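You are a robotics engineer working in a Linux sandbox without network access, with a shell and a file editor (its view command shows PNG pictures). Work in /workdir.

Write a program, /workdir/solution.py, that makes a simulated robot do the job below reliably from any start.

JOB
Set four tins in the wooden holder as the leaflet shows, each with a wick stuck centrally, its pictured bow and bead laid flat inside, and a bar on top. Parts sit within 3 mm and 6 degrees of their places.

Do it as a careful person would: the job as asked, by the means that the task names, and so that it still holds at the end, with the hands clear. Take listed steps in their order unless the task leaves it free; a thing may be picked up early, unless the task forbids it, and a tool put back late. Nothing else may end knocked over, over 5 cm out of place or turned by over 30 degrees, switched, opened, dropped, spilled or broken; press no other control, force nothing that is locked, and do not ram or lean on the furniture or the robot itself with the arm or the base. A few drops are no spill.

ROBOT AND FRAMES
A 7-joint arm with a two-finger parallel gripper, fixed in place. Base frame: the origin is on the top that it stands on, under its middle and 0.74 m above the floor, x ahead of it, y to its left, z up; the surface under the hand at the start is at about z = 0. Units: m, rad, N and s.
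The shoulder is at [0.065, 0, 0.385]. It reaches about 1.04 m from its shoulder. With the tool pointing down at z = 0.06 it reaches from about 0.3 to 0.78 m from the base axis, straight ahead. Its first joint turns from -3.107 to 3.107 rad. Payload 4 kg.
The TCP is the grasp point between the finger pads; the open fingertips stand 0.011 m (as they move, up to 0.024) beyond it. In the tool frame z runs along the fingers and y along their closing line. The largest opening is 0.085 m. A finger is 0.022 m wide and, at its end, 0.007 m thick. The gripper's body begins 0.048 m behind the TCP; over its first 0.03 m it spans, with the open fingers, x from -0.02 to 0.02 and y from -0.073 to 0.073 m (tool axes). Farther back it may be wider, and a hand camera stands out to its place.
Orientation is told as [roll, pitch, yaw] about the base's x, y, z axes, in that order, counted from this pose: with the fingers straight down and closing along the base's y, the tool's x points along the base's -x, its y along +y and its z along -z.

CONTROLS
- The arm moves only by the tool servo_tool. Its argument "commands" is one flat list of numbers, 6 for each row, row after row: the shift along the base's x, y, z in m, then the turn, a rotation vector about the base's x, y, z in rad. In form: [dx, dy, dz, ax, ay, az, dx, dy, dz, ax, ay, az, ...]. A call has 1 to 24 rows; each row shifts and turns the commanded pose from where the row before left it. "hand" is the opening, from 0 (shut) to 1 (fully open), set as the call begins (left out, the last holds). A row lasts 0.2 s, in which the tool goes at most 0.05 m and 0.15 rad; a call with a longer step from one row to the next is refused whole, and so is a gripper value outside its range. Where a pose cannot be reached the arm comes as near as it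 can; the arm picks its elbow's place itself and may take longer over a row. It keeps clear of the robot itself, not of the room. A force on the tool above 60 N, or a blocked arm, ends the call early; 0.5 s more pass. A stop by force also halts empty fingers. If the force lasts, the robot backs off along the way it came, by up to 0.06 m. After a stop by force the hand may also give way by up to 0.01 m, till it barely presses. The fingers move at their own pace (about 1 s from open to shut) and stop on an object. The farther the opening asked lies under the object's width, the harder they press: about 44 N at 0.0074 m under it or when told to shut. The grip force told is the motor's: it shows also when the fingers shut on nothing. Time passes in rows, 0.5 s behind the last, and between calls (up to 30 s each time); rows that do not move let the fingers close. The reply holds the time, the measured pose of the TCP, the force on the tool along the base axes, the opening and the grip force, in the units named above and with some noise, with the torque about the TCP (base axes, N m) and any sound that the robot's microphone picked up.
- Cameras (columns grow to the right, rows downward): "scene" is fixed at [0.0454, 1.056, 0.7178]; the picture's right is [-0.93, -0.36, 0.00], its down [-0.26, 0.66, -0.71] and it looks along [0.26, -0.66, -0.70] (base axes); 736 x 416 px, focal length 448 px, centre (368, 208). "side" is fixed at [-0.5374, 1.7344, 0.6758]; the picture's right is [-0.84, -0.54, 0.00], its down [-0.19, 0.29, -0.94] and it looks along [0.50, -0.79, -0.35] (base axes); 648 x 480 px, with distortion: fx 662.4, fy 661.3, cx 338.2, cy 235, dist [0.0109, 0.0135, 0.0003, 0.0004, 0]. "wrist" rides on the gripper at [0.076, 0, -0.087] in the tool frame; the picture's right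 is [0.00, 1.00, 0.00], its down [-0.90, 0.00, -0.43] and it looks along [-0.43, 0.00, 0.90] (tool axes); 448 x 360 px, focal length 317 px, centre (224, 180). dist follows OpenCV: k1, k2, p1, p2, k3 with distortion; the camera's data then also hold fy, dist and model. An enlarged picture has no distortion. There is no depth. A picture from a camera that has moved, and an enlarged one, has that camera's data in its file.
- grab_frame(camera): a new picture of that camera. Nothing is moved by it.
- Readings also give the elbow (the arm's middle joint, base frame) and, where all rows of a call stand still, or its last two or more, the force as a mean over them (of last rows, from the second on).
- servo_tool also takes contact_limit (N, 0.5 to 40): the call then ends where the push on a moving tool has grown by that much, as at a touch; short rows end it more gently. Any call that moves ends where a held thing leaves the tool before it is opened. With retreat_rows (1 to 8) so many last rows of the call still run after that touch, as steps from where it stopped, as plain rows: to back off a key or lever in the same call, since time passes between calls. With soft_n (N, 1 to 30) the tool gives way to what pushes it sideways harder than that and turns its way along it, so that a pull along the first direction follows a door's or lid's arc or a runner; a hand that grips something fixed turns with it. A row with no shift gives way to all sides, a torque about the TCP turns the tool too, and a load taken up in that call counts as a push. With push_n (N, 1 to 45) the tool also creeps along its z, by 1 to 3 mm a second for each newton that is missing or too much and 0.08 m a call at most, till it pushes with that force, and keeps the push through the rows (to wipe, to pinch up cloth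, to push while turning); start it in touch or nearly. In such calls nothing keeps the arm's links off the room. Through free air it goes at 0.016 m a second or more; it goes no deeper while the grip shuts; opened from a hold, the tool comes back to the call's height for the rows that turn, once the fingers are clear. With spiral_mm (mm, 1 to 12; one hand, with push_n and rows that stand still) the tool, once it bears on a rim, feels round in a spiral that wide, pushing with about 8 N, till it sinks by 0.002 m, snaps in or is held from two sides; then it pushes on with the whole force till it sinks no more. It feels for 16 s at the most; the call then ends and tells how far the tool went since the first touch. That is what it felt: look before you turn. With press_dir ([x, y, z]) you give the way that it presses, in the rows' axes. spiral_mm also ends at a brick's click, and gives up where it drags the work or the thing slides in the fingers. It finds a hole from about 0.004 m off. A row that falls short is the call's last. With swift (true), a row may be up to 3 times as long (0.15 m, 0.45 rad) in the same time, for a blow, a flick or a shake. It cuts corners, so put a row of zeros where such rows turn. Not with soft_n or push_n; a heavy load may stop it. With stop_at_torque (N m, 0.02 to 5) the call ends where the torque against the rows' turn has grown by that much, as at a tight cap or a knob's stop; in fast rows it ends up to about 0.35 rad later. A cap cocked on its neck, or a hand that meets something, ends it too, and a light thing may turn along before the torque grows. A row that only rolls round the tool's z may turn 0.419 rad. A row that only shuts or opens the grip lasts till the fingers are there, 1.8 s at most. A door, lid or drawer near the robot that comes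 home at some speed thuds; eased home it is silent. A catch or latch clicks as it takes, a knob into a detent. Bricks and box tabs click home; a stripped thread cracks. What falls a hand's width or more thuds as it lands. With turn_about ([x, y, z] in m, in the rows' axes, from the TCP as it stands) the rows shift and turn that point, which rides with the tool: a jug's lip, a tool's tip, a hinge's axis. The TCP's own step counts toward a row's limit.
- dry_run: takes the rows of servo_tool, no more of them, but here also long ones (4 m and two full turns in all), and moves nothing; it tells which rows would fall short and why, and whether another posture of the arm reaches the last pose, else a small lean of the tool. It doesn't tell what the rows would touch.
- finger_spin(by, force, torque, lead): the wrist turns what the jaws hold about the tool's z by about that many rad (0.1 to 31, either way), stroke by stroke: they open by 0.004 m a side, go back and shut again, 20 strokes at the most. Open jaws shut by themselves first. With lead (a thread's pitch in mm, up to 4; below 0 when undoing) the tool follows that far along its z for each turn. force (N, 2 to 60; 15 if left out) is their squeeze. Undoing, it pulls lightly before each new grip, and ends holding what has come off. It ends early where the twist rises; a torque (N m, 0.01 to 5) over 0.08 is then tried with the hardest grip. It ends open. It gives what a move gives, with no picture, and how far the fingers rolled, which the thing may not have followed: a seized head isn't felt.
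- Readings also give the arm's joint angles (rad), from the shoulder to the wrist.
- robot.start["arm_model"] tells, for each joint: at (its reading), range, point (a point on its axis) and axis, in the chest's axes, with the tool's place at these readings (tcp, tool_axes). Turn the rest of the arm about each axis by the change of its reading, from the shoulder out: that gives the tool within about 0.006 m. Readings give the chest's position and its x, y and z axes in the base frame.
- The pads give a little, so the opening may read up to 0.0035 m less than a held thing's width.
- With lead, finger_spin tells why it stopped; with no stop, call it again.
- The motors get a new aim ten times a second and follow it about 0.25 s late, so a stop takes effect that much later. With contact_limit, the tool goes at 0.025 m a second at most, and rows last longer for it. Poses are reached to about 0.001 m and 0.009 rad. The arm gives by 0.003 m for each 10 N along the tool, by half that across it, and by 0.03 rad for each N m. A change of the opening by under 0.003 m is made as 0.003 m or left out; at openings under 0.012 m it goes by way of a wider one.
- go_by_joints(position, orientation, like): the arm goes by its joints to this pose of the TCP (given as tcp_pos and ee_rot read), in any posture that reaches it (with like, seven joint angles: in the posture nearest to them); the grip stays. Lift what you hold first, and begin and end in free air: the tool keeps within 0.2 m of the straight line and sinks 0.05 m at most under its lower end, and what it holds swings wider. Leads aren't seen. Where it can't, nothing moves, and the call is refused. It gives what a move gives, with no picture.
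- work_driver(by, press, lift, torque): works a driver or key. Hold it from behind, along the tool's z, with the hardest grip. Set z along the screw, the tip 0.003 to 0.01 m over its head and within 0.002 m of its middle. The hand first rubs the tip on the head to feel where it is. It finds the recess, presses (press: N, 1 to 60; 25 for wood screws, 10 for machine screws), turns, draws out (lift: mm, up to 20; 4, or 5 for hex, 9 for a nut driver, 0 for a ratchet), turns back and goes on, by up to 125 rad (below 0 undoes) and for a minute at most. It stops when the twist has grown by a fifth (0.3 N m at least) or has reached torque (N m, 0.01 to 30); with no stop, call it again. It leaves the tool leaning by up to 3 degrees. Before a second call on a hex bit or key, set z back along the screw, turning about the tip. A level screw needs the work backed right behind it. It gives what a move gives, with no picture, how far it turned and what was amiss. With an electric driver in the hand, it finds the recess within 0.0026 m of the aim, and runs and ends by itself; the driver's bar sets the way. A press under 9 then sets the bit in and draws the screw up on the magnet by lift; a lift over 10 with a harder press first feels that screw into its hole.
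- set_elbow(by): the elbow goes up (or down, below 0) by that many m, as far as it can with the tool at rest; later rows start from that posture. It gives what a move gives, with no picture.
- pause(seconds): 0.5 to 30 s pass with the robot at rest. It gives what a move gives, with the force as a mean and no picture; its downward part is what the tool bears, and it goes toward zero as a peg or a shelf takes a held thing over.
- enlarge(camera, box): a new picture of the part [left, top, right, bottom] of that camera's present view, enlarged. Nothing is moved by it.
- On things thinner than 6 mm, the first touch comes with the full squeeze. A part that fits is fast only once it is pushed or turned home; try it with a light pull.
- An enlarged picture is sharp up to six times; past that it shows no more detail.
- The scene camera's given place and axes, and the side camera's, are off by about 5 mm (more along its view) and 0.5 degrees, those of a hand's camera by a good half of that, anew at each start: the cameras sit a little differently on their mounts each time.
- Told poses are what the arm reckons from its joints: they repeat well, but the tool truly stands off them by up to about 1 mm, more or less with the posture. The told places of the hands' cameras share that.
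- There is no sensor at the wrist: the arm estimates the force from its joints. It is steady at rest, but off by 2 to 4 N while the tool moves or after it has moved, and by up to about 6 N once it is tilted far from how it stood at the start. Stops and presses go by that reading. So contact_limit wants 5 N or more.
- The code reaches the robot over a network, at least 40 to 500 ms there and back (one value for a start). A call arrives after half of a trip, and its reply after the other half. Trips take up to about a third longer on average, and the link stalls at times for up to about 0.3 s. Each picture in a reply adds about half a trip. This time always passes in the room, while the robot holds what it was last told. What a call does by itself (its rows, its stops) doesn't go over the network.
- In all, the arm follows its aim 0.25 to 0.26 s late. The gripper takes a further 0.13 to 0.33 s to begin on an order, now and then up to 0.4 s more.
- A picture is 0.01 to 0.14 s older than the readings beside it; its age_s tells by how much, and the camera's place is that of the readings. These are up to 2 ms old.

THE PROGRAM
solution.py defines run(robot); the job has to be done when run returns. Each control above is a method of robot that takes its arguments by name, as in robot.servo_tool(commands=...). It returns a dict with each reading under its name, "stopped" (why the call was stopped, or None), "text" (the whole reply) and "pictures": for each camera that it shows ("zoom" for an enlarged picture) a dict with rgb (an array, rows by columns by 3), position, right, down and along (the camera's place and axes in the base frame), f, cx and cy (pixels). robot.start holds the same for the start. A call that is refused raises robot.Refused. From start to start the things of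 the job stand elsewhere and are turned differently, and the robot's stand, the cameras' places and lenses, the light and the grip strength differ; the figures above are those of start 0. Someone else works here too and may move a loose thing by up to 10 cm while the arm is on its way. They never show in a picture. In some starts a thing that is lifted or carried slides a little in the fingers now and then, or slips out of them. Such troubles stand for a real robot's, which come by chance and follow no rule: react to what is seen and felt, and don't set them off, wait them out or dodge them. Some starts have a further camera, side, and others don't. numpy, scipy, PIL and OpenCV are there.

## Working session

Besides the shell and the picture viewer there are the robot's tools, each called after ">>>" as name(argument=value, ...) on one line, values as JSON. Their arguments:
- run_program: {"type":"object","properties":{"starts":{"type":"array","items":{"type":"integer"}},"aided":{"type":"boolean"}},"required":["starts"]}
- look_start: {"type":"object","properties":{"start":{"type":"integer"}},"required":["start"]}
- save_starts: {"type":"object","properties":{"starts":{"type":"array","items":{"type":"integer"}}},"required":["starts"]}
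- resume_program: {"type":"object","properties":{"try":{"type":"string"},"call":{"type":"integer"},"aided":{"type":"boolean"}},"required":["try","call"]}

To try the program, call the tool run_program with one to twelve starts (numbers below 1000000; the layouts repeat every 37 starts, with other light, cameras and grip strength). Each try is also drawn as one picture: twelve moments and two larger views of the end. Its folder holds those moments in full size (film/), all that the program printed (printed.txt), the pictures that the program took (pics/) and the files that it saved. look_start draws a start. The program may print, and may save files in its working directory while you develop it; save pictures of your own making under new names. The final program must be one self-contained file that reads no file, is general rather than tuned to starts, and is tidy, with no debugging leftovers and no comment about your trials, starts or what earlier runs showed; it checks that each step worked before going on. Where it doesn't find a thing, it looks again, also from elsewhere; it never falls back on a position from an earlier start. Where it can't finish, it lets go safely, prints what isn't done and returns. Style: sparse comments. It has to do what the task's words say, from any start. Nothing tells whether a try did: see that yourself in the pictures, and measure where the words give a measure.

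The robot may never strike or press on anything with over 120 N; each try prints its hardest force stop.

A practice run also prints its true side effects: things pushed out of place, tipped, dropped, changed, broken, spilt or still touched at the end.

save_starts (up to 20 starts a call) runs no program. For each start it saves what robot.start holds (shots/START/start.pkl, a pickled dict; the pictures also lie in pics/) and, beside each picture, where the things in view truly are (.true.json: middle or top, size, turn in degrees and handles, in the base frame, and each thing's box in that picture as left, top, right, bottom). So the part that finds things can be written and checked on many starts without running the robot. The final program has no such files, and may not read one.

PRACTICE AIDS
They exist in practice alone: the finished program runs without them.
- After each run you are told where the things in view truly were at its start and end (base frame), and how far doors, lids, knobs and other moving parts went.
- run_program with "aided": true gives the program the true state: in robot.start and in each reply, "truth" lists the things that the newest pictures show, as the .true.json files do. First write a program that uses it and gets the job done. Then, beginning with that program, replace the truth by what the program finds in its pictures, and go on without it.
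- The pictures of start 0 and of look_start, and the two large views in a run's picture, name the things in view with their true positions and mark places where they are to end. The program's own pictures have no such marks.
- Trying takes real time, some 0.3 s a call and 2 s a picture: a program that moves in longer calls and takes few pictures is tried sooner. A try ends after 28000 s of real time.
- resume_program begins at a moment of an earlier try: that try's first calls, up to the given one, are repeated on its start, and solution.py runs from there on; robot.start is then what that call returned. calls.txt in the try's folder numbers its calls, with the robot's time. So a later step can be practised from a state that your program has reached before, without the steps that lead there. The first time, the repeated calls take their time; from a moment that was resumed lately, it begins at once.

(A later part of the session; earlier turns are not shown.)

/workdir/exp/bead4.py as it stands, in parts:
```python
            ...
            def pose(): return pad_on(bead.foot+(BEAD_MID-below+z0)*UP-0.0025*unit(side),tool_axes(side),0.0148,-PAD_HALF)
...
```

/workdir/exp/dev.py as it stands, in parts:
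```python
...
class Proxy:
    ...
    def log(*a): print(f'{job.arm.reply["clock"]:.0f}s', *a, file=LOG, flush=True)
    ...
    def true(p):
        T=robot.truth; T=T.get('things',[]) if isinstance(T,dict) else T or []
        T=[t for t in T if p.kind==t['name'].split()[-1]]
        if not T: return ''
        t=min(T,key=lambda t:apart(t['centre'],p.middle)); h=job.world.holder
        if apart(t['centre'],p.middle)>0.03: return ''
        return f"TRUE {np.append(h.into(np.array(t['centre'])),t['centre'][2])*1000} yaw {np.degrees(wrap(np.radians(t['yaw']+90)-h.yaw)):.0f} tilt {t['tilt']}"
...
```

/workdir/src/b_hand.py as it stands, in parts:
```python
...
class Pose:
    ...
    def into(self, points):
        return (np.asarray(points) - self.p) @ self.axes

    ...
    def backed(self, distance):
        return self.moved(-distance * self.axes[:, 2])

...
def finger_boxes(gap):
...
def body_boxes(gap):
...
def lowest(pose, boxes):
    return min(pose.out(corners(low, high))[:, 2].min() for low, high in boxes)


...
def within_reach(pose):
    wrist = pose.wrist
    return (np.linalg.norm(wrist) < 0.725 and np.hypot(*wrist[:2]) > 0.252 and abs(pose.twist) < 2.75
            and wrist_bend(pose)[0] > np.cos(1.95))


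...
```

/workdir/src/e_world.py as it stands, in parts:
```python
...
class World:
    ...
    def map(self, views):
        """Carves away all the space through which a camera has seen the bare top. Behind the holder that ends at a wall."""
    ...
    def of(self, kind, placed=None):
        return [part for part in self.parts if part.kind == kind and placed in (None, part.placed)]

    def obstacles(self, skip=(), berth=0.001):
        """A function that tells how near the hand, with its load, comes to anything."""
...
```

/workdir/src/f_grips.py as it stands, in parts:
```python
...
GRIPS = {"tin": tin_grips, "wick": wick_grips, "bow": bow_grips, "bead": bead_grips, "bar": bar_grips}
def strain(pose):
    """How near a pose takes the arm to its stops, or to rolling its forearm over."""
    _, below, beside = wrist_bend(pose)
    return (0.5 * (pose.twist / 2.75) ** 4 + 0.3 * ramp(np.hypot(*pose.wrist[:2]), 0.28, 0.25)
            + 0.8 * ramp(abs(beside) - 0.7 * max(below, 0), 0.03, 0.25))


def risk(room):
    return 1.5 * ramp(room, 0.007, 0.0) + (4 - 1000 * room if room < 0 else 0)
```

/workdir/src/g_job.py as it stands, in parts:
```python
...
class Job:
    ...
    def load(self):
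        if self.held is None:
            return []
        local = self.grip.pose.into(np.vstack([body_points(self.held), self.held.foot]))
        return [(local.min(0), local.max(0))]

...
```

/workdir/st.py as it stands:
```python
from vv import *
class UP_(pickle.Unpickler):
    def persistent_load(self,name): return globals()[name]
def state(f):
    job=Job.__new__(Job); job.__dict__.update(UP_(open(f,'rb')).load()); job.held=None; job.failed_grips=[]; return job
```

>>> run_program(starts=[14,16,19,1,2,4], aided=true)

```text
start 14: the program ran to its end; ended at 2768 s after 2444 calls; force stops 0; side effects: none; picture: runs/088_start14/film.png
truly, at the start (base frame, m): unwicked tin middle [0.047, 0.62, 0.013], turned 115.0 degrees; tabbed wick middle [0.336, 0.468, 0.027], turned 153.0 degrees; puffy black bow middle [0.238, 0.354, 0.008], turned -76.0 degrees; large yellow bead middle [0.199, 0.304, 0.011], turned -86.0 degrees; wick bar middle [0.447, 0.789, 0.006], turned -23.0 degrees; unwicked tin middle [0.229, 0.656, 0.013], turned 42.0 degrees; tabbed wick middle [0.363, 0.386, 0.027], turned -54.0 degrees; puffy red bow middle [0.154, 0.347, 0.008], turned -101.0 degrees; large green bead middle [0.283, 0.311, 0.011], turned -86.0 degrees; wick bar middle [0.342, 0.763, 0.006], turned 145.0 degrees; unwicked tin middle [0.23, 0.765, 0.013], turned 118.0 degrees; tabbed wick middle [0.347, 0.285, 0.027], turned 100.0 degrees; puffy blue bow middle [0.28, 0.357, 0.008], turned -86.0 degrees; large pink bead middle [0.157, 0.301, 0.011], turned -86.0 degrees; wick bar middle [0.366, 0.687, 0.006], turned 176.0 degrees; unwicked tin middle [0.064, 0.795, 0.013], turned -168.0 degrees
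truly, at the end (base frame, m): unwicked tin middle [0.281, 0.543, 0.019], turned 103.0 degrees; tabbed wick middle [0.188, 0.457, 0.035], turned -158.0 degrees; puffy black bow middle [0.294, 0.543, 0.013], turned -92.0 degrees; large yellow bead middle [0.268, 0.543, 0.016], turned -145.0 degrees; wick bar middle [0.447, 0.789, 0.006], turned -23.0 degrees; unwicked tin middle [0.189, 0.544, 0.019], turned 46.0 degrees; tabbed wick middle [0.28, 0.459, 0.035], turned -21.0 degrees; puffy red bow middle [0.294, 0.458, 0.013], turned -90.0 degrees; large green bead middle [0.267, 0.458, 0.016], turned -162.0 degrees; wick bar middle [0.28, 0.542, 0.035], turned -90.0 degrees; unwicked tin middle [0.19, 0.457, 0.019], turned 118.0 degrees; tabbed wick middle [0.189, 0.543, 0.036], turned 164.0 degrees; puffy blue bow middle [0.202, 0.544, 0.013], turned -88.0 degrees; large pink bead middle [0.176, 0.544, 0.016], turned -148.0 degrees; wick bar middle [0.189, 0.544, 0.035], turned 90.0 degrees; unwicked tin middle [0.282, 0.458, 0.019], turned 157.0 degrees
bow 1: the bow has stayed in the fingers
bar 1: the grip on a bar failed
bar 3: there is no way to take a bar
bar 3: there is no way to take a bar
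bar 3: there is no way to take a bar
bar 3: there is no way to take a bar
bar 3: there is no way to take a bar
bar 3: there is no way to take a bar
bar 3: there is no way to take a bar
bar 3: there is no way to take a bar
bar 3: there is no way to take a bar
Stopping: bar 3 could not be put in
Not done: bow 1, bar 3, bar 4
real 1347

start 16: the program ran to its end; ended at 4815 s after 2608 calls; force stops 0; side effects: none; picture: runs/088_start16/film.png
truly, at the start (base frame, m): unwicked tin middle [0.267, 0.185, 0.013], turned -113.0 degrees; tabbed wick middle [0.489, -0.02, 0.027], turned 54.0 degrees; puffy black bow middle [0.317, -0.039, 0.008], turned -125.0 degrees; large yellow bead middle [0.255, -0.041, 0.011], turned -135.0 degrees; wick bar middle [0.711, 0.217, 0.006], turned -154.0 degrees; unwicked tin middle [0.538, 0.359, 0.013], turned 162.0 degrees; tabbed wick middle [0.397, -0.104, 0.027], turned 38.0 degrees; puffy red bow middle [0.258, 0.021, 0.008], turned -150.0 degrees; large green bead middle [0.314, -0.1, 0.011], turned -135.0 degrees; wick bar middle [0.406, 0.261, 0.006], turned -149.0 degrees; unwicked tin middle [0.628, 0.154, 0.013], turned -29.0 degrees; tabbed wick middle [0.259, -0.197, 0.027], turned -180.0 degrees; puffy blue bow middle [0.347, -0.068, 0.008], turned -135.0 degrees; large pink bead middle [0.225, -0.011, 0.011], turned -135.0 degrees; wick bar middle [0.62, 0.284, 0.006], turned -78.0 degrees; unwicked tin middle [0.516, 0.244, 0.013], turned -10.0 degrees
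truly, at the end (base frame, m): unwicked tin middle [0.351, 0.083, 0.019], turned -140.0 degrees; tabbed wick middle [0.477, 0.08, 0.035], turned 123.0 degrees; puffy black bow middle [0.486, 0.07, 0.013], turned -134.0 degrees; large yellow bead middle [0.468, 0.089, 0.016], turned -167.0 degrees; wick bar middle [0.477, 0.081, 0.035], turned -135.0 degrees; unwicked tin middle [0.417, 0.018, 0.019], turned 135.0 degrees; tabbed wick middle [0.411, 0.145, 0.035], turned 114.0 degrees; puffy red bow middle [0.426, 0.011, 0.013], turned -138.0 degrees; large green bead middle [0.407, 0.029, 0.016], turned 170.0 degrees; wick bar middle [0.411, 0.146, 0.035], turned -135.0 degrees; unwicked tin middle [0.413, 0.144, 0.019], turned -30.0 degrees; tabbed wick middle [0.413, 0.018, 0.035], turned -91.0 degrees; puffy blue bow middle [0.421, 0.136, 0.013], turned -136.0 degrees; large pink bead middle [0.403, 0.154, 0.016], turned 172.0 degrees; wick bar middle [0.415, 0.019, 0.035], turned -134.0 degrees; unwicked tin middle [0.478, 0.079, 0.019], turned -27.0 degrees
bow 2: no bow was found
Not done: wick 3, bow 3
real 1944

start 19: the program ran to its end; ended at 5341 s after 3948 calls; force stops 0; side effects: none; picture: runs/088_start19/film.png
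truly, at the start (base frame, m): unwicked tin middle [0.289, 0.641, 0.013], turned -55.0 degrees; tabbed wick middle [0.166, 0.522, 0.027], turned 74.0 degrees; puffy black bow middle [0.327, 0.349, 0.008], turned -79.0 degrees; large yellow bead middle [0.286, 0.302, 0.011], turned -89.0 degrees; wick bar middle [0.187, 0.629, 0.006], turned 167.0 degrees; unwicked tin middle [0.176, 0.746, 0.013], turned -103.0 degrees; tabbed wick middle [0.15, 0.486, 0.027], turned 135.0 degrees; puffy red bow middle [0.243, 0.347, 0.008], turned -104.0 degrees; large green bead middle [0.37, 0.304, 0.011], turned -89.0 degrees; wick bar middle [0.396, 0.783, 0.006], turned 42.0 degrees; unwicked tin middle [0.429, 0.451, 0.013], turned -155.0 degrees; tabbed wick middle [0.458, 0.326, 0.027], turned -33.0 degrees; puffy blue bow middle [0.369, 0.35, 0.008], turned -89.0 degrees; large pink bead middle [0.244, 0.301, 0.011], turned -89.0 degrees; wick bar middle [0.37, 0.69, 0.006], turned 109.0 degrees; unwicked tin middle [0.274, 0.737, 0.013], turned 57.0 degrees
truly, at the end (base frame, m): unwicked tin middle [0.239, 0.543, 0.019], turned -54.0 degrees; tabbed wick middle [0.33, 0.543, 0.035], turned 88.0 degrees; puffy black bow middle [0.344, 0.543, 0.013], turned -91.0 degrees; large yellow bead middle [0.319, 0.544, 0.016], turned -138.0 degrees; wick bar middle [0.238, 0.544, 0.035], turned 90.0 degrees; unwicked tin middle [0.24, 0.456, 0.019], turned -90.0 degrees; tabbed wick middle [0.237, 0.544, 0.035], turned 156.0 degrees; puffy red bow middle [0.344, 0.457, 0.013], turned -89.0 degrees; large green bead middle [0.319, 0.457, 0.016], turned -108.0 degrees; wick bar middle [0.33, 0.457, 0.035], turned 90.0 degrees; unwicked tin middle [0.332, 0.544, 0.019],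 turned -142.0 degrees; tabbed wick middle [0.33, 0.457, 0.035], turned -6.0 degrees; puffy blue bow middle [0.251, 0.544, 0.013], turned -89.0 degrees; large pink bead middle [0.226, 0.544, 0.016], turned -180.0 degrees; wick bar middle [0.331, 0.543, 0.035], turned 90.0 degrees; unwicked tin middle [0.332, 0.457, 0.019], turned 41.0 degrees
bow 2: the bow has stayed in the fingers
bead 2: the arm was stopped: stopped in row 6: the held thing left the tool; the commanded pose is now the measured one
bead 4: the arm was stopped: stopped in row 20: the held thing left the tool; the commanded pose is now the measured one
bow 4: the wick is not in its place
wick 4: a bow is not where it was
wick 4: a bow is not where it was
bar 4: the grip on a bar failed
bar 4: the arm was stopped: stopped in row 9: the held thing left the tool; the commanded pose is now the measured one
bar 4: the grip on a bar failed
bar 4: the grip on a bar failed
bar 4: the grip on a bar failed
bar 4: the grip on a bar failed
bar 4: something is in the way of a bar
bar 4: the grip on a bar failed
bar 4: something is in the way of a bar
Stopping: bar 4 could not be put in
Not done: bow 4, bead 4, bar 4
real 2383

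start 1: the program ran to its end; ended at 3358 s after 2034 calls; force stops 0; side effects: none; picture: runs/088_start1/film.png
truly, at the start (base frame, m): unwicked tin middle [0.375, 0.343, 0.013], turned 173.0 degrees; tabbed wick middle [0.363, 0.204, 0.004], turned -84.0 degrees; puffy black bow middle [0.251, 0.247, 0.008], turned -80.0 degrees; large yellow bead middle [0.209, 0.201, 0.011], turned -90.0 degrees; wick bar middle [-0.007, 0.548, 0.006], turned -80.0 degrees; unwicked tin middle [0.057, 0.393, 0.013], turned -152.0 degrees; tabbed wick middle [0.084, 0.318, 0.027], turned 37.0 degrees; puffy red bow middle [0.167, 0.247, 0.008], turned -105.0 degrees; large green bead middle [0.293, 0.201, 0.011], turned -90.0 degrees; wick bar middle [0.322, 0.65, 0.006], turned 147.0 degrees; unwicked tin middle [0.202, 0.683, 0.013], turned 3.0 degrees; tabbed wick middle [0.286, 0.087, 0.027], turned 178.0 degrees; puffy blue bow middle [0.293, 0.247, 0.008], turned -90.0 degrees; large pink bead middle [0.167, 0.201, 0.011], turned -90.0 degrees; wick bar middle [0.084, 0.553, 0.006], turned -61.0 degrees; unwicked tin middle [0.343, 0.558, 0.013], turned -26.0 degrees
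truly, at the end (base frame, m): unwicked tin middle [0.282, 0.443, 0.019], turned -173.0 degrees; tabbed wick middle [0.187, 0.357, 0.035], turned 62.0 degrees; puffy black bow middle [0.293, 0.443, 0.013], turned -91.0 degrees; large yellow bead middle [0.268, 0.443, 0.016], turned 47.0 degrees; wick bar middle [0.188, 0.443, 0.035], turned -89.0 degrees; unwicked tin middle [0.189, 0.443, 0.019], turned -162.0 degrees; tabbed wick middle [0.279, 0.443, 0.035], turned 6.0 degrees; puffy red bow middle [0.293, 0.357, 0.013], turned -91.0 degrees; large green bead middle [0.267, 0.355, 0.016], turned -119.0 degrees; wick bar middle [0.28, 0.357, 0.035], turned 90.0 degrees; unwicked tin middle [0.189, 0.357, 0.019], turned 7.0 degrees; tabbed wick middle [0.279, 0.357, 0.035], turned -112.0 degrees; puffy blue bow middle [0.201, 0.443, 0.013], turned -89.0 degrees; large pink bead middle [0.176, 0.442, 0.016], turned -110.0 degrees; wick bar middle [0.28, 0.443, 0.035], turned -90.0 degrees; unwicked tin middle [0.281, 0.356, 0.019], turned -22.0 degrees
wick 1: the wick does not stick
wick 3: the arm was stopped: stopped in row 3: the held thing left the tool; the commanded pose is now the measured one
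wick 3: the wick does not stick
wick 3: the wick does not stick
bead 2: the arm was stopped: stopped in row 3: the held thing left the tool; the commanded pose is now the measured one
All four tins are ready.
real 1438

start 2: the program ran to its end; ended at 1839 s after 1117 calls; force stops 0; side effects: none; picture: runs/088_start2/film.png
truly, at the start (base frame, m): unwicked tin middle [0.422, 0.375, 0.013], turned 77.0 degrees; tabbed wick middle [0.578, -0.079, 0.027], turned 75.0 degrees; puffy black bow middle [0.423, -0.003, 0.008], turned -125.0 degrees; large yellow bead middle [0.361, -0.006, 0.011], turned -135.0 degrees; wick bar middle [0.72, 0.2, 0.006], turned -70.0 degrees; unwicked tin middle [0.398, 0.268, 0.013], turned -130.0 degrees; tabbed wick middle [0.399, -0.202, 0.027], turned 80.0 degrees; puffy red bow middle [0.364, 0.056, 0.008], turned -150.0 degrees; large green bead middle [0.42, -0.065, 0.011], turned -135.0 degrees; wick bar middle [0.757, 0.31, 0.006], turned -50.0 degrees; unwicked tin middle [0.333, 0.181, 0.013], turned 45.0 degrees; tabbed wick middle [0.311, -0.115, 0.027], turned 52.0 degrees; puffy blue bow middle [0.453, -0.033, 0.008], turned -135.0 degrees; large pink bead middle [0.331, 0.024, 0.011], turned -135.0 degrees; wick bar middle [0.502, 0.302, 0.006], turned 0.0 degrees; unwicked tin middle [0.677, 0.081, 0.013], turned -135.0 degrees
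truly, at the end (base frame, m): unwicked tin middle [0.518, 0.178, 0.019], turned 47.0 degrees; tabbed wick middle [0.521, 0.054, 0.035], turned 110.0 degrees; large yellow bead middle [0.574, 0.124, 0.016], turned -165.0 degrees; wick bar middle [0.521, 0.054, 0.035], turned 45.0 degrees; unwicked tin middle [0.523, 0.053, 0.019], turned -176.0 degrees; tabbed wick middle [0.582, 0.116, 0.035], turned 155.0 degrees; puffy red bow middle [0.531, 0.044, 0.013], turned -134.0 degrees; large green bead middle [0.513, 0.063, 0.016], turned -163.0 degrees; wick bar middle [0.456, 0.118, 0.035], turned -135.0 degrees; unwicked tin middle [0.583, 0.114, 0.019], turned 31.0 degrees; tabbed wick middle [0.455, 0.119, 0.035], turned 119.0 degrees; puffy blue bow middle [0.526, 0.17, 0.013], turned -134.0 degrees; large pink bead middle [0.507, 0.189, 0.016], turned 174.0 degrees; wick bar middle [0.517, 0.18, 0.035], turned 45.0 degrees; unwicked tin middle [0.457, 0.118, 0.019], turned -123.0 degrees; tabbed wick middle [0.517, 0.18, 0.035], turned -65.0 degrees
All four tins are ready.
real 800

start 4: the program ran to its end; ended at 1697 s after 1520 calls; force stops 0; side effects: none; picture: runs/088_start4/film.png
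truly, at the start (base frame, m): unwicked tin middle [0.274, 0.756, 0.013], turned 74.0 degrees; tabbed wick middle [0.417, 0.117, 0.027], turned 157.0 degrees; puffy black bow middle [0.251, 0.307, 0.008], turned -84.0 degrees; large yellow bead middle [0.205, 0.264, 0.011], turned -94.0 degrees; wick bar middle [0.523, 0.753, 0.006], turned -137.0 degrees; unwicked tin middle [0.1, 0.562, 0.013], turned 29.0 degrees; tabbed wick middle [0.408, 0.179, 0.004], turned -86.0 degrees; puffy red bow middle [0.167, 0.313, 0.008], turned -109.0 degrees; large green bead middle [0.289, 0.258, 0.011], turned -94.0 degrees; wick bar middle [0.338, 0.686, 0.006], turned -5.0 degrees; unwicked tin middle [0.199, 0.64, 0.013], turned -7.0 degrees; tabbed wick middle [0.405, 0.448, 0.027], turned -19.0 degrees; puffy blue bow middle [0.292, 0.304, 0.008], turned -94.0 degrees; large pink bead middle [0.163, 0.267, 0.011], turned -94.0 degrees; wick bar middle [0.419, 0.572, 0.006], turned 9.0 degrees; unwicked tin middle [0.423, 0.757, 0.013], turned -171.0 degrees
truly, at the end (base frame, m): unwicked tin middle [0.332, 0.407, 0.019], turned 60.0 degrees; tabbed wick middle [0.33, 0.408, 0.035], turned -158.0 degrees; puffy black bow middle [0.344, 0.494, 0.013], turned -91.0 degrees; large yellow bead middle [0.205, 0.264, 0.011], turned -94.0 degrees; wick bar middle [0.523, 0.753, 0.006], turned -137.0 degrees; unwicked tin middle [0.333, 0.493, 0.019], turned -1.0 degrees; tabbed wick middle [0.238, 0.407, 0.035], turned 97.0 degrees; puffy red bow middle [0.344, 0.408, 0.013], turned -89.0 degrees; large green bead middle [0.289, 0.258, 0.011], turned -94.0 degrees; wick bar middle [0.338, 0.686, 0.006], turned -5.0 degrees; unwicked tin middle [0.24, 0.494, 0.019], turned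 -8.0 degrees; tabbed wick middle [0.238, 0.494, 0.035], turned 26.0 degrees; puffy blue bow middle [0.252, 0.494, 0.013], turned -90.0 degrees; large pink bead middle [0.163, 0.267, 0.011], turned -94.0 degrees; wick bar middle [0.419, 0.572, 0.006], turned 9.0 degrees; unwicked tin middle [0.24, 0.407, 0.019], turned -169.0 degrees
bow 4: the arm was stopped: stopped in row 4: the held thing left the tool; the commanded pose is now the measured one
bow 4: a bow is not where it was
bow 4: a bow is not where it was
bow 4: no bow was found
bow 4: no bow was found
bow 4: no bow was found
bow 4: no bow was found
bow 4: no bow was found
bow 4: no bow was found
Stopping: bow 4 could not be put in
Not done: bow 4, bead 1, bead 2, bead 3, bead 4, bar 1, bar 2, bar 3, bar 4
real 930
```

```bash
cd /workdir; grep -h mount runs/088_*/log.txt | tr -s ' ' | cut -c1-70 | awk 'NR%3!=1'; for r in runs/088_*; do grep "feel \[-0. -0. -8.\] True" $r/log.txt | awk '{print $8}' | sort -n | awk '{a[NR]=$1} END{print a[int(NR*0.2)+1],a[int(NR/2)+1],a[int(NR*0.8)+1],NR}'; done; python an3.py 088; ./cl 088 14 600 2100 230 | grep -v "^ " | head -70
```

```text
164s mount [-0.13 -0.53 -6.74 0.31 1.89 -4.16 0.13] [235.05 399.57 0. 
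235s mount [-0.13 -0.72 -6.37 -0.14 1.89 -4.14 -0.24] [235.06 399.55 0
102s mount [-0.55 -1.73 0.21 -1.47 3.25 0.77 -0.58] [236.75 500.98 0. 
150s mount [-0.51 -1.32 -0.56 -0.51 3.09 0.73 0.21] [236.74 501. 0. ] 
162s mount [-0.56 -0.58 6.34 0.83 -2.46 -5.97 -0.16] [415.62 80.98 0. 
220s mount [-0.7 -0.49 5.95 0.99 -2.04 -5.83 0.16] [415.61 81. 0. ] 31
124s mount [-0.39 0.36 2.4 0.19 -0.51 -5.31 -0.56] [285.42 500.65 0. ]
180s mount [-0.26 0.65 2.06 1.06 -0.92 -5.32 -0.14] [285.4 500.69 0. ]
146s mount [-2.44 0.91 -3.18 -1.29 -1.11 2.78 0.28] [520.39 116.26 0. 
202s mount [-2.43 0.74 -2.82 -1.69 -1.12 2.77 -0.09] [520.39 116.25 0.
126s mount [2. 1.32 2.4 1.42 3.35 0.05 0.9 ] [285. 448.88 0. ] -0.0486
188s mount [ 2.02 0.71 3.76 0.1 3.3 -0.02 -0.48] [285.02 448.87 0. ] -
40.9 41.2 41.8 13
41.0 41.2 42.1 16
38.1 41.2 42.0 19
40.9 41.1 41.2 64
41.1 41.2 42.1 13
41.2 41.8 42.1 6
088_start1/  | -1.94 0.55 (-1.94 0.41 n4) | -2.25 0.33 (-1.99 0.28 n1) | -1.85 0.35 (-1.90 0.34 n2) | -1.98 0.24 (-1.91 0.15 n3)
088_start14  | -1.09 0.06 (-1.75 -0.10 n4) | -1.99 0.14 (-1.81 0.40 n5) | -2.19 1.00 (-2.29 0.31 n8) | -2.12 -0.30 (-1.96 -0.04 n2)
088_start16  | -2.58 0.26 (-2.17 0.25 n5) | -2.27 -0.04 (-2.09 0.06 n2) | -2.46 -0.33 (-1.96 0.14 n11) | -2.62 -0.26 (-2.47 -0.35 n4)
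088_start19  | -2.15 -0.13 (-2.11 0.23 n3) | -2.12 -0.86 (-2.23 -0.68 n2) | -2.15 -0.62 (-2.29 -0.43 n2) | -0.70 1.14 (-1.72 0.39 n2)
088_start2/  | -2.25 0.52 (-2.07 0.42 n2) | -2.21 0.17 (-1.98 0.24 n3) | -2.32 -0.51 (-2.34 -0.44 n5) | -2.13 -0.47 (-1.92 -0.23 n1)
088_start4/  | -1.93 0.61 (-2.02 0.13 n4) | -2.39 1.59 (-2.13 1.13 n3) | -2.35 0.72 (-2.29 0.32 n2) | -2.10 0.53 (-2.21 0.24 n2)
[-2.08854167  0.19479167 -2.06458333  0.13208333] [0.41062574 0.57565086 0.18993374 0.3667649 ] [-0.02395833  0.06270833] [0.31116039 0.31185927]
639s lifts False
700s lifts True
709s I #87 2 | tin [0.65 0.69] m0.31 t0 | wick [-1.49 1.66] m0.78 t0
709s PLAN 3 wick [100.61 -32.09 0. ] yaw -0.0 ax [0. 0. 1.] sc 0.89 cost 0.0 twist -0.25 w 0.018
774s lifts True
782s I #97 3 | tin [-0.13 0.18] m0.07 t0 | wick [-1.95 0.03] m0.65 t0
782s PLAN 0 bow [ 44.11 -143.97 4. ] yaw 4.3 sc 0.84 cost 0.0 twist -0.96 w 0.032
!! bow 1: the bow has stayed in the fingers
823s parked
827s I #102 0 | tin [0.47 0.02] m0.16 t0 | wick [-1.35 -0.25] m0.61 t0
851s W centred 0
856s I #107 0 | tin [-0.07 -0.06] m0.03 t0 | wick [-1.47 -0.3 ] m0.50 t0
874s W examined bow [-178.95 -80.95 0. ] yaw 90.6 sc 0.90 flat True [0. 0. 1.] TRUE [-179.78 -80.9 4. ] yaw 90 tilt 0
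874s PLAN 0 bow [-178.95 -80.95 0. ] yaw 90.6 sc 0.90 cost 0.0 twist 0.01 w 0.032
912s I #115 0 | tin [-0.07 0.55] m0.18 t0 | wick [-1.32 0.46] m0.47 t0 | bow [10.09 0.96] -0.0 m0.59 t6
933s I #117 0 | tin [ 0.6 -0.04] m0.20 t0 | wick [ 0.14 -0.18] m0.16 t2 | bow [10.94 0.38] 0.8 m0.70 t5
957s W centred 0
961s I #122 0 | tin [-0.36 -0.16] m0.13 t0 | wick [-1.45 0.03] m0.48 t2 | bow [10.17 0.31] 1.7 m0.60 t5
986s I #124 0 | tin [1. 0.02] m0.33 t0 | wick [-0.01 0.11] m0.34 t2 | bow [11.62 0.18] 2.2 m0.87 t5
1010s W centred 0
1014s I #129 0 | tin [-0.12 0.21] m0.08 t0 | wick [-1.24 0.33] m0.43 t2 | bow [11.53 0.39] 2.6 m0.88 t4
1014s PLAN 1 bow [ 2.06 -147.23 4. ] yaw 14.2 sc 0.81 cost 0.0 twist -0.87 w 0.032
1045s I #134 1 | tin [ 0.39 -0.52] m0.22 t0 | wick [-1.68 -0.38] m0.69 | bow [ 9.99 -0.68] -0.3 m0.53 t6
1070s I #136 1 | tin [ 0.79 -0.1 ] m0.27 t0 | wick [-1.22 0.06] m0.67 | bow [11.24 -1.1 ] 0.6 m0.85 t5
1094s W centred 1
1098s I #141 1 | tin [-0.04 -0.09] m0.03 t0 | wick [-2.01 0.04] m0.67 | bow [12.62 -1.1 ] -1.7 m1.23 t0
1121s I #143 1 | tin [-0.12 -0.08] m0.05 t0 | wick [-1.99 0.09] m0.66 | bow [11.2 -0.13] -0.8 m0.79 t0
1121s PLAN 2 bow [ -81.66 -153.34 4. ] yaw -10.6 sc 0.82 cost 0.0 twist -1.51 w 0.032
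1157s I #148 2 | tin [ 1.05 -0.13] m0.35 t0 | wick [-1.12 0.89] m0.80 t0 | bow [10.84 0.02] 1.2 m0.66 t6
1183s W centred 2
1187s I #153 2 | tin [ 0.01 -0.12] m0.04 t0 | wick [-2.11 0.89] m0.78 t0 | bow [9.79 0.05] 0.9 m0.46 t6
1211s I #155 2 | tin [0.78 0.17] m0.27 t0 | wick [-1.36 1.24] m0.80 t0 | bow [10.88 0.08] 2.6 m0.67 t6
1234s I #157 2 | tin [0.88 0.42] m0.33 t0 | wick [-1.21 1.41] m0.77 t0 | bow [11.48 0.66] 0.4 m0.86 t5
1263s W centred 2
1267s I #162 2 | tin [0.34 0.43] m0.18 t0 | wick [-1.86 1.48] m0.81 t0 | bow [10.81 0.79] 0.4 m0.70 t5
1294s I #164 2 | tin [0.7 0.79] m0.35 t0 | wick [-1.62 1.93] m0.86 t0 | bow [12.03 0.74] 0.4 m1.02 t0
1313s I #166 2 | tin [0.25 0.8 ] m0.28 t0 | wick [-1.95 1.89] m0.91 t0 | bow [11.34 0.58] 0.5 m0.82 t0
1313s PLAN 3 bow [ -39.86 -150.2 4. ] yaw 24.4 sc 0.83 cost 0.0 twist -0.79 w 0.032
1348s I #171 3 | tin [-0.13 0.24] m0.09 t0 | wick [-2.2 -0.07] m0.74 t0 | bow [9.95 0.08] -0.5 m0.50
1375s I #173 3 | tin [0.59 0.29] m0.22 t0 | wick [-1.53 -0.02] m0.72 t0 | bow [11.4 -0.26] -0.1 m0.81
1398s I #175 3 | tin [0.65 0.24] m0.23 t0 | wick [-1.49 -0.05] m0.72 t0 | bow [12.68 -0.79] 0.2 m1.22
1424s I #177 3 | tin [0.33 0.14] m0.12 t0 | wick [-1.81 -0.2 ] m0.72 t0 | bow [11.47 0.08] m0.83
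1424s PLAN 0 bead [ -78.2 -199.65 4. ] yaw -157.7 sc 0.86 cost 0.0 twist 0.05 w 0.022
1460s I #182 0 | tin [-0.07 0.15] m0.06 t0 | wick [-1.38 0.44] m0.48 t2 | bow [12.04 0.58] 2.7 m1.03 t0 | bead [-13.7 -0.54] m0.41 t0
1460s W withdraw 0 ('bead',)
1460s PLAN None bead [-59.7 42.46 8. ] yaw -0.0 sc 0.95 cost 0.0 direct False lean [ 0. -4. 0.] twist -1.33 w 0.0172
1486s parked
1490s I #185 0 | tin [-0.14 0.18] m0.08 t0 | wick [-1.26 0.28] m0.43 t2 | bow [12.04 0.61] 2.7 m1.05 t0
1513s I #187 0 | tin [-0.71 -0.27] m0.25 t0 | wick [-1.89 -0.07] m0.63 t2 | bow [11.22 0.68] -0.2 m1.01 t0
1532s I #189 0 | tin [-0.68 -0.26] m0.24 t0 | wick [-1.14 -0.54] m0.42 t2 | bow [11.58 -0.48] -0.1 m1.07 t0
1551s I #191 0 | tin [-0.64 -0.28] m0.23 t0 | wick [-1.31 -0.56] m0.48 t2 | bow [11.29 -0.38] 0.4 m0.96 t0
1570s I #193 0 | tin [-0.68 -0.21] m0.24 t0 | wick [-1.58 -0.63] m0.57 t2 | bow [11.54 -0.68] 0.6 m1.06 t0
1590s I #195 0 | tin [-0.74 -0.11] m0.25 t0 | wick [-1.73 -0.03] m0.58 t2 | bow [11.17 0.25] 0.8 m0.96 t0
1605s W examined bead [-158.66 38.42 0. ] yaw 90.0 sc 0.95 flat False [0. 0. 1.] TRUE [-158.72 37.09 7. ] yaw 24 tilt 0
1605s W stood True 24 tilt 0
1605s PLAN 0 bead [-158.66 38.42 0. ] yaw 90.0 sc 0.95 cost 0.0 twist 0.03 w 0.022
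1645s I #203 0 | tin [-0.7 -0.09] m0.24 t0 | wick [-1.6 0.11] m0.53 t2 | bow [11.25 0.26] 0.7 m0.98 t0 | bead [-15.08 0.82] m0.87 t0
1645s PLAN 1 bead [ -36.4 -196.41 4. ] yaw -95.4 sc 0.82 cost 0.0 twist -0.09 w 0.022
1683s I #208 1 | tin [ 0.04 -0.35] m0.12 t0 | wick [-1.95 -0.16] m0.67 | bow [11.61 -0.54] -1.7 m0.89 t0 | bead [-13.69 -0.36] m0.38 t0
1683s PLAN 2 bead [ 47.86 -190.21 4. ] yaw -168.4 sc 0.84 cost 0.0 twist 0.36 w 0.022
1724s I #213 2 | tin [0.2 0.87] m0.30 t0 | wick [-2.06 2.11] m0.98 t0 | bow [11.38 0.94] 0.5 m0.86 t0 | bead [-14.28 1.28] m0.70 t0
1724s PLAN 3 bead [ 5.74 -193.28 4. ] yaw -116.7 sc 0.84 cost 0.0 twist 0.01 w 0.022
1768s I #218 3 | tin [0.34 0.14] m0.12 t0 | wick [-1.77 -0.15] m0.71 t0 | bow [11.49 0.08] 0.1 m0.83 | bead [-13.35 0.01] m0.36
1768s PLAN 0 bar [145.75 15.33 0. ] yaw 107.2 sc 0.93 cost 0.0 twist 0.86 w 0.026
1805s I #224 0 | tin [-0.45 0.38] m0.20 t0 | wick [-1.35 0.59] m0.49 t2 | bow [11.6 1.17] 1.9 m1.03 t0 | bead [-13.68 0.89] m0.47 t0 | bar [-0.97 1.37] -0.1 m0.56
1805s W withdraw 0 ('bar',)
1805s PLAN None bar [-46.97 44.37 30. ] yaw 89.9 sc 0.98 cost 0.0 twist 0.23 w 0.026
1827s parked
1832s I #227 0 | tin [-0.52 0.47] m0.23 t0 | wick [-1.54 0.53] m0.54 t2 | bow [11.45 1.16] 1.9 m1.00 t0 | bead [-13.69 0.89] m0.47 t0
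1832s PLAN 0 bar [-180. 40. 0.] yaw 90.0 sc 0.91 cost 0.0 twist -0.01 w 0.026
```

```bash
cd /workdir && python - <<'E'
import re,glob,numpy as np,collections
num=r'(-?[\d.]+(?:e-?\d+)?)'
D=collections.defaultdict(list)
for f in sorted(glob.glob('runs/*/log.txt')):
    for l in open(f):
        m=re.search(r'INSPECT.*?wick \[ *'+num+' +'+num+r'[^|]*\| bow \[ *'+num+' +'+num+r'[^|]* t(\d+)',l)
        if m:
            wx,wy,bx,by,t=map(float,m.groups()); D[round(np.hypot(bx-wx,by-wy)*2)/2].append(int(t))
for d in sorted(D): print(d,sorted(collections.Counter(D[d]).items()))
E
ls shots/0; python - <<'E'
import json,glob
f=glob.glob('/workdir/shots/0/pics/*scene*.true.json')[0]; T=json.load(open(f))
print(T.keys() if isinstance(T,dict) else len(T))
for k in (T if isinstance(T,dict) else []):
    if k!='things': print(k,str(T[k])[:900])
print([t for t in (T['things'] if isinstance(T,dict) else T) if 'bow' in t['name']][0])
E
```

```text
10.5 [(5, 2)]
11.0 [(0, 1), (5, 2), (6, 2)]
11.5 [(0, 3), (5, 2), (6, 9)]
12.0 [(0, 8), (5, 7), (6, 34)]
12.5 [(0, 20), (5, 34), (6, 9)]
13.0 [(0, 246), (4, 1), (5, 18)]
13.5 [(0, 316)]
14.0 [(0, 81)]
14.5 [(0, 30)]
15.0 [(0, 7), (127, 1)]
15.5 [(0, 7), (127, 1)]
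16.0 [(0, 1)]
18.0 [(133, 1), (135, 1), (136, 1)]
pics
start.pkl
dict_keys(['time_s', 'things'])
time_s 0.0
{'name': 'puffy black bow', 'centre': [0.251, 0.247, 0.008], 'size': [0.023, 0.013, 0.008], 'yaw': -80.0, 'tilt': 0, 'foot_top_z': [0.004, 0.012], 'box': [407, 167, 413, 174]}
```

```bash
cd /workdir && ./cl 088 14 1835 2260 215 | grep -vE "^ (tin|wick|bow|bead)" | head -50; grep -A6 STOCK runs/088_start14/log.txt | tail -4
```

```text
!! bar 1: the grip on a bar failed
1903s STOCK 873 
 bar [106.86 263.04 0. ] yaw 144.0 sc 0.97 
 bar [-220.21 3.15 0. ] yaw 90.8 sc 0.97 
 bar [130.26 187.05 0. ] yaw 175.9 sc 0.97 
 bar [211.11 289.3 0. ] yaw 156.3 sc 0.91
1920s I #231 0 | tin [-0.41 0.47] m0.21 t0 | wick [-1.41 0.54] m0.50 t2 | bow [11.55 1.14] 1.9 m1.00 t0 | bead [-13.56 0.88] m0.43 t0
1920s PLAN 0 bar [130.26 187.05 0. ] yaw 175.9 sc 0.97 cost 0.83 direct False lean [10. -1. 0.] twist 0.37 w 0.085
1946s parked
1946s PLAN 0 bar [-200. -120. 0.] yaw 180.0 sc 1.00 cost 0.0 twist 1.51 w 0.026
1984s I #238 0 | tin [-0.44 0.56] m0.24 t0 | wick [-1.44 0.64] m0.52 t2 | bow [11.6 1.2] 1.9 m1.02 t0 | bead [-13.67 0.93] m0.47 t0 | bar [-0.86 0.61] 0.1 m0.35 t0
1984s PLAN 1 bar [106.86 263.04 0. ] yaw 144.0 sc 0.97 cost 1.17 direct False lean [ 16. -12. 0.] twist -0.31 w 0.085
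2013s parked
2013s PLAN 1 bar [-200. -120. 0.] yaw -60.0 sc 1.00 cost 0.0 twist 0.46 w 0.026
2052s I #245 1 | tin [ 0.04 -0.41] m0.14 t0 | wick [-1.95 -0.22] m0.67 | bow [11.7 -0.57] -1.8 m0.91 t0 | bead [-13.6 -0.38] m0.36 t0 | bar [-1.2 -0.72] -0.0 m0.47 t0
!! bar 3: there is no way to take a bar
2129s STOCK 983 
 bar [-220.21 3.31 0. ] yaw 90.9 sc 0.99 
 bar [211.13 289.37 0. ] yaw 156.5 sc 0.96
2148s I #247 2 | tin [0.18 0.87] m0.30 t0 | wick [-2. 1.85] m0.91 t0 | bow [11.36 0.96] 0.5 m0.86 t0 | bead [-14.31 1.28] m0.71 t0
!! bar 3: there is no way to take a bar
2222s STOCK 1034 
 bar [211.08 288.9 0. ] yaw 156.5 sc 0.96 
 bar [-219.5 3.22 0. ] yaw 90.8 sc 0.95
2239s I #249 2 | tin [0.28 0.84] m0.29 t0 | wick [-1.98 1.83] m0.90 t0 | bow [11.47 0.92] 0.5 m0.88 t0 | bead [-14.21 1.25] m0.68 t0
!! bar 3: there is no way to take a bar
2764s INSPECT #261 2 | tin [0.23 0.93] 0.0 m0.32 s1.00 t0 | wick [-1.94  1.93] 0.0 m0.91 s0.99 t0 | bow [11.41  1.01] 0.4 m0.88 s0.91 t0 | bead [-14.26   1.33] 0.0 m0.71 s0.94 t0
!! bar 3: there is no way to take a bar
!! Stopping: bar 3 could not be put in
!! Not done: bow 1, bar 3, bar 4
```

```bash
cd /workdir && cat > dbgplan.py <<'E'
from st import *
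def options(job,part,n=8):
    w=job.world; cl=w.obstacles([part]); R=[]
    for g in GRIPS[part.kind](part,w):
        if within_reach(g.pose) and within_reach(g.hover):
            room=min(cl(g.pose.backed(b),g.wide) for b in (0,0.02,0.04,0.065))
            R.append((g.cost+strain(g.pose)+2*(not g.direct)+risk(room),g.cost,room*1000,*np.degrees(g.pose.tilt)[:2],g.pose.twist,g.wide,np.linalg.norm(g.pose.wrist)))
    R.sort(); print(len(R)); print(np.array(R[:n]))
    return R
E
python - <<'E'
from dbgplan import *
import glob
for f in [sorted(glob.glob('runs/088_start14/state_tin0*'))[0],sorted(glob.glob('runs/088_start14/state_bar2*'),key=lambda s:int(s.split('_')[-1][:-4]))[0]]:
    job=state(f); w=job.world; print('wall',w.wall,w.leaflet and (job.holder.into(w.leaflet.origin),np.degrees(w.leaflet.yaw-job.holder.yaw)))
    p=max(w.of('bar',False),key=lambda p:p.foot[0]); print(p.foot,p.flat); options(job,p,6)
E
grep -c "dry run says no" runs/088_start14/log.txt
```

```text
wall 0.452 (array([0.21, 0.01]), np.float64(358.46259366261495))
[0.45 0.79 0.  ] True
6
[[ 21.46   1.77 -12.2   34.83 -15.19   0.06   0.09   0.7 ]
 [ 21.56   1.87 -12.2   34.83 -15.19   0.06   0.09   0.7 ]
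 [ 24.48   1.87 -15.12  34.83 -15.19   0.06   0.09   0.69]
 [ 24.55   2.07 -14.99  40.33 -17.58   0.06   0.09   0.67]
 [ 24.6    2.07 -15.04  40.33 -17.58   0.06   0.09   0.68]
 [ 25.1    1.97 -15.63  40.33 -17.58   0.06   0.09   0.68]]
wall 0.452 (array([0.21, 0.01]), np.float64(358.46259366261495))
[0.45 0.79 0.  ] True
6
[[ 21.78   1.77 -12.51  34.81 -15.24   0.06   0.09   0.7 ]
 [ 21.88   1.87 -12.51  34.81 -15.24   0.06   0.09   0.7 ]
 [ 24.47   1.87 -15.1   34.81 -15.24   0.06   0.09   0.69]
 [ 24.62   2.07 -15.06  40.31 -17.65   0.06   0.09   0.68]
 [ 24.71   2.07 -15.14  40.31 -17.65   0.06   0.09   0.67]
 [ 25.41   1.97 -15.94  40.31 -17.65   0.06   0.09   0.68]]
0
```

View /workdir/shots/14/pics/000_scene.png

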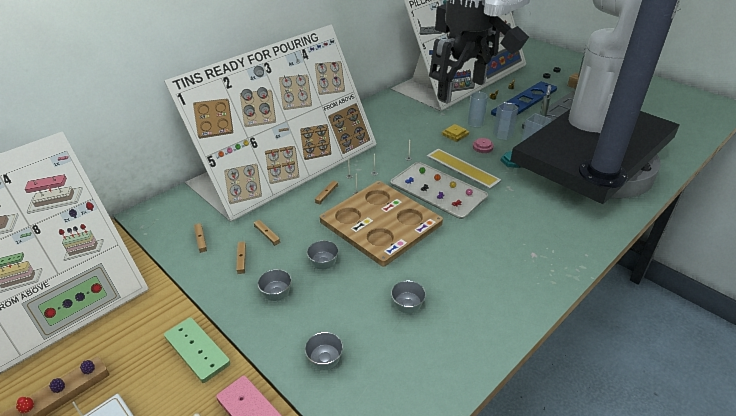

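```bash
cd /workdir && python - <<'E'
from dbgplan import *
import glob
job=state(sorted(glob.glob('runs/088_start14/state_bar2*'),key=lambda s:int(s.split('_')[-1][:-4]))[0]); w=job.world
p=max(w.of('bar',False),key=lambda p:p.foot[0])
for g in GRIPS['bar'](p,w):
    if within_reach(g.pose) and within_reach(g.hover):
        for b in (0,0.065):
            pose=g.pose.backed(b); loc=pose.into(w.furniture); boxes=finger_boxes(g.wide)+body_boxes(g.wide)
            d=np.array([np.maximum(np.subtract(lo,loc),loc-hi).max(1) for lo,hi in boxes]); i,j=np.unravel_index(d.argmin(),d.shape)
            print(np.degrees(g.pose.tilt),b,'box',i,round(d.min()*1000,1),job.holder.into(w.furniture[j]),w.furniture[j][2],'low',round(lowest(pose,body_boxes(g.wide)),3))
        break
E
./cl 088 16 500 4900 200 | grep -vE "^ (tin|wick|bow|bead|bar)" | grep -E "^!!|I #[0-9]+ 2|W with|wick \[.*cost|lifts" | awk 'NR<40'
```

```text
[ 34.81 -15.24   0.  ] 0 box 6 -7.5 [0.25 0.22] 0.06273575001892374 low 0.041
[ 34.81 -15.24   0.  ] 0.065 box 2 5.7 [0.25 0.19] 0.06970638890991528 low 0.092
541s lifts True
554s PLAN 1 wick [124.27 -18.07 0. ] yaw 45.1 ax [-0.01 0. 1. ] sc 0.95 cost 0.0 twist 0.05 w 0.018
632s lifts True
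643s PLAN 2 wick [ 86.15 -306.35 0. ] yaw 45.1 ax [-0. 0.01 1. ] sc 0.96 cost 0.0 twist -0.01 w 0.018
711s lifts False
797s lifts False
853s lifts True
867s I #75 2 | tin [ 0.76 -0.41] m0.29 t0 | wick [-1.28 -0.29] m0.68 t0
892s I #79 2 | tin [-0.35 -0.38] m0.17 t0 | wick [-2.38 -0.24] m0.80 t0
892s PLAN 3 wick [ -60.13 -111.99 0. ] yaw 45.1 ax [-0.01 0. 1. ] sc 0.77 cost 0.33 direct False lean [-3. 10. 0.] twist 0.06 w 0.018
928s PLAN 3 wick [-220. 60. 0.] yaw 75.1 ax [0. 0. 1.] sc 0.87 cost 0.0 twist -0.07 w 0.018
1043s lifts True
!! bow 2: no bow was found
1655s I #135 2 | tin [-0.07 0.9 ] m0.30 t0 | wick [-2.5 0.87] m0.88 t0 | bow [9.72 1.01] 0.8 m0.56 t6
1681s I #137 2 | tin [0.85 0.59] m0.34 t0 | wick [-1.65 0.43] m0.83 t0 | bow [11. 0.73] -0.1 m0.74 t5
1713s I #139 2 | tin [0.89 0.06] m0.30 t0 | wick [-1.57 -0.29] m0.83 t0 | bow [11.95 -0.22] 0.2 m0.97 t0
1739s I #141 2 | tin [ 0.04 -0.24] m0.08 t0 | wick [-2.42 -0.54] m0.83 t0 | bow [11.07 -0.63] m0.75 t0
2160s I #172 2 | tin [-0.19 0.34] m0.13 t0 | wick [-2.67 0.17] m0.89 t0 | bow [11.04 0.42] -0.4 m0.76 t0 | bead [-15.37 0.91] m0.97 t0
2284s W withdraw 3 ('bead',)
2623s I #212 2 | tin [-0.46 0.26] m0.18 t0 | wick [-2.93 0.09] m0.98 t0 | bow [10.84 0.39] -0.5 m0.78 t0 | bead [-15.41 0.88] m0.98 t0 | bar [-3.88 -1.03] -0.4 m1.34 t0
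2623s W withdraw 2 ('bar',)
2664s I #215 2 | tin [-0.56 0.45] m0.24 t0 | wick [-2.84 0.62] m0.97 t0 | bow [10.72 0.59] -0.3 m0.78 t0 | bead [-15.53 1.06] m1.04 t0
2664s W withdraw 2 ('bead',)
2717s I #218 2 | tin [-0.48 0.78] m0.31 t0 | wick [-2.56 0.95] m0.91 t0 | bow [10.53 1.38] -0.6 m0.74 t0
2792s I #226 2 | tin [-0.16 0.88] m0.30 t0 | wick [-2.68 0.9 ] m0.94 t0 | bow [10.83 1.41] -0.6 m0.81 t0 | bead [-13.93 1.72] m0.72 t0
2845s I #232 2 | tin [-0.39 0.77] m0.29 t0 | wick [-2.91 0.79] m1.01 t0 | bow [10.68 1.35] -0.7 m0.77 t0 | bead [-13.97 1.67] m0.72 t0 | bar [-3.44 1.88] -0.2 m1.31 t0
2845s W withdraw 2 ('bar',)
2886s I #235 2 | tin [-0.34 0.83] m0.30 t0 | wick [-2.87 0.77] m0.99 t0 | bow [10.7 1.45] -0.4 m0.79 t0 | bead [-12.71 -3.04] minf t32
2886s W withdraw 2 ('bead',)
2938s I #238 2 | tin [-0.22 0.8 ] m0.28 t0 | wick [-2.74 0.58] m0.93 t0 | bow [10.9 3.24] -1.4 m1.27 t0
2970s I #240 2 | tin [-0.57 -0.47] m0.25 t0 | wick [-3.08 -0.76] m1.06 t0 | bow [10.46 -1.75] -0.2 m0.83 t0
3022s I #245 2 | tin [ 0.22 -0.38] m0.15 t0 | wick [-1.82 -0.3 ] m0.68 t0 | bow [11.62 -1.53] 0.1 m1.01 t0
3060s I #247 2 | tin [ 0.37 -0.4 ] m0.18 t0 | wick [-2.09 -0.21] m0.82 t0 | bow [11.59 -0.56] -0.0 m0.88 t0
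3319s I #273 2 | tin [ 0.36 -0.18] m0.13 t0 | wick [-2.13 -0.2 ] m0.83 t0 | bow [11.35 -0.45] -0.2 m0.81 t0 | bead [-14.52 1.46] m0.93 t0
3383s I #279 2 | tin [ 0.25 -0.94] m0.32 t0 | wick [-2.25 -0.96] m0.83 t0 | bow [11.34 -1.29] -0.4 m0.90 t0 | bead [-14.63 0.7 ] minf t109 | bar [-2.38 -2.56] 0.1 m1.17 t0
3383s W withdraw 2 ('bar',)
3431s I #282 2 | tin [ 0.24 -0.92] m0.32 t0 | wick [-2.32 -0.51] m0.87 t0 | bow [11.29 -1.28] -0.4 m0.89 t0 | bead [ -7.56 -12.66] minf t109
3431s W withdraw 2 ('bead',)
3483s I #285 2 | tin [ 1.04 -0.07] m0.35 t0 | wick [-0.85 -1.57] m0.80 t0 | bow [13.15 -2.68] -8.6 m1.61 t0
```

```bash
cd /workdir && SKIP=zzz ./cl 088 16 2575 2624 170; n=$(awk '$2+0>=2596{print $1; exit}' runs/088_start16/trace.txt); ./tr 088 16 $n $((n+22)) | cut -c1-150 | sed 's/ q \[[^]]*\]//'; grep -m1 mount runs/088_start16/log.txt
```

```text
2582s look #207 bar [ 2.22 289.46 0. ] yaw 146.5 sc 1.00 d [ 0.11 -0.49] 0.1 TRUE [ 0.72 288.07 6. ] yaw 57 tilt 0
2587s feel [ 0.04 -0.68 -14.16] False z 28.2 F [-0.5 0.2 1.8]
2593s took gap 0.0141 16.9
2597s look #208 tin [ 46.47 -42.76 6. ] yaw 45.1 sc 1.00 d [ 0.66 -0.1 ] 0.0 TRUE [ 44.86 -44.23 19. ] yaw -90 tilt 0
2597s look #209 bar [ 44.13 -42.77 72.2 ] yaw 90.4 sc 0.62 d [1.23 0.07] 0.6 TRUE [ 42.74 -43.52 78. ] yaw 0 tilt 0
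2606s glide left -0.17
2609s feel [ -0. -0. -32.7] False z 60.4 F [ 1.2 -0.2 1.5]
2623s I #212 2 | tin [-0.46 0.26] m0.18 t0 | wick [-2.93 0.09] m0.98 t0 | bow [10.84 0.39] -0.5 m0.78 t0 | bead [-15.41 0.88] m0.98 t0 | bar [-3.88 -1.03] -0.4 m1.34 t0
2623s W withdraw 2 ('bar',)
2623s PLAN None bar [ 42.12 -44.03 30. ] yaw 89.6 sc 0.44 cost 0.0 twist 0.72 w 0.026
1465 2597s 16 [-205.3 -263.9 29.9 -0.8 -1.9 -986.9] -> [416.1 20.2 100.9] [5 -4 -2358] F [1 -0 1] 0.0141 
1468 2600s 1 [1.3 -1.5 0 0 0 0] -> [417.6 18.4 101] [5 -4 -2358] F [1 1 1] 0.0141 
1469 2601s 2 [-0.2 0.3 -7.1 0 0 -7.7] -> [417.8 18.2 93.9] [2 4 -2366] F [1 -2 2] 0.0141 
1470 2606s 19 [-1.6 1.6 0 0 0 0] -> [416.2 20 93.6] [2 4 -2366] F [1 -0 1] 0.0141 
1471 2609s 11 [0 0 -32.7 0 0 0] -> [416.1 21 60.6] [3 4 -2366] F [1 -0 2] 0.0141 
1472 2611s 1 [0 0 0 0 0 0] -> [416 21 60.7] [3 4 -2366] F [1 -0 2] 0.0175 
1473 2612s 1 [0 0 0 0 0 0] -> [416 21 60.7] [3 4 -2366] F [1 -0 1] 0.0175 
1474 2614s 6 [-0.3 -0 65 0 0 0] -> [414.9 20.3 125.7] [3 5 -2366] F [1 0 -1] 0.0175 
1475 2616s 1 [0 0 0 0 0 0] -> [415.3 20.6 125.3] [3 0 -2367] F [0 -0 -1] 0.0851 
1476 2620s 15 [8.5 -31 -24.2 490.4 -105.4 1024.1] -> [424.1 -10.7 101.4] [0 449 -1307] F [-1 2 -0] 0.0851 
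1477 2623s set_e 1 [0 0 0 0 0 0] -> [424 -10.5 101.6] [3 447 -1307] F [1 -0 0] 0.0851 
1482 2628s 1 [0 0 0 0 0 0] -> [423.9 -10.6 101.5] [2 448 -1307] F [1 0 0] 0.0262 
1483 2632s 15 [-9.7 30.7 22.1 -492.3 110.4 -1022.3] -> [414.2 19.8 123.5] [-2 0 -2365] F [2 0 0] 0.0262 
1485 2635s 5 [0.2 -0.6 -50.9 -1.4 -1.4 -1.5] -> [413.6 19.4 72.9] [-2 -2 -2365] F [2 1 1] 0.0262 
1486 2636s 1 [0.4 -0.1 -0.1 0 0 0] -> [414.6 19.1 72.1] [-2 -2 -2365] F [1 -0 1] 0.0262 
1487 2638s 5 [-0.2 0.1 -13.5 0 0 0] -> [414.2 19.4 58.4] [-2 -2 -2365] F [1 -0 1] 0.0262 
111s mount [-2.41 -0.96  5.49 -0.06  1.6  -6.19  0.54] [415.72  81.07   0.  ] 314.9574360928938
```

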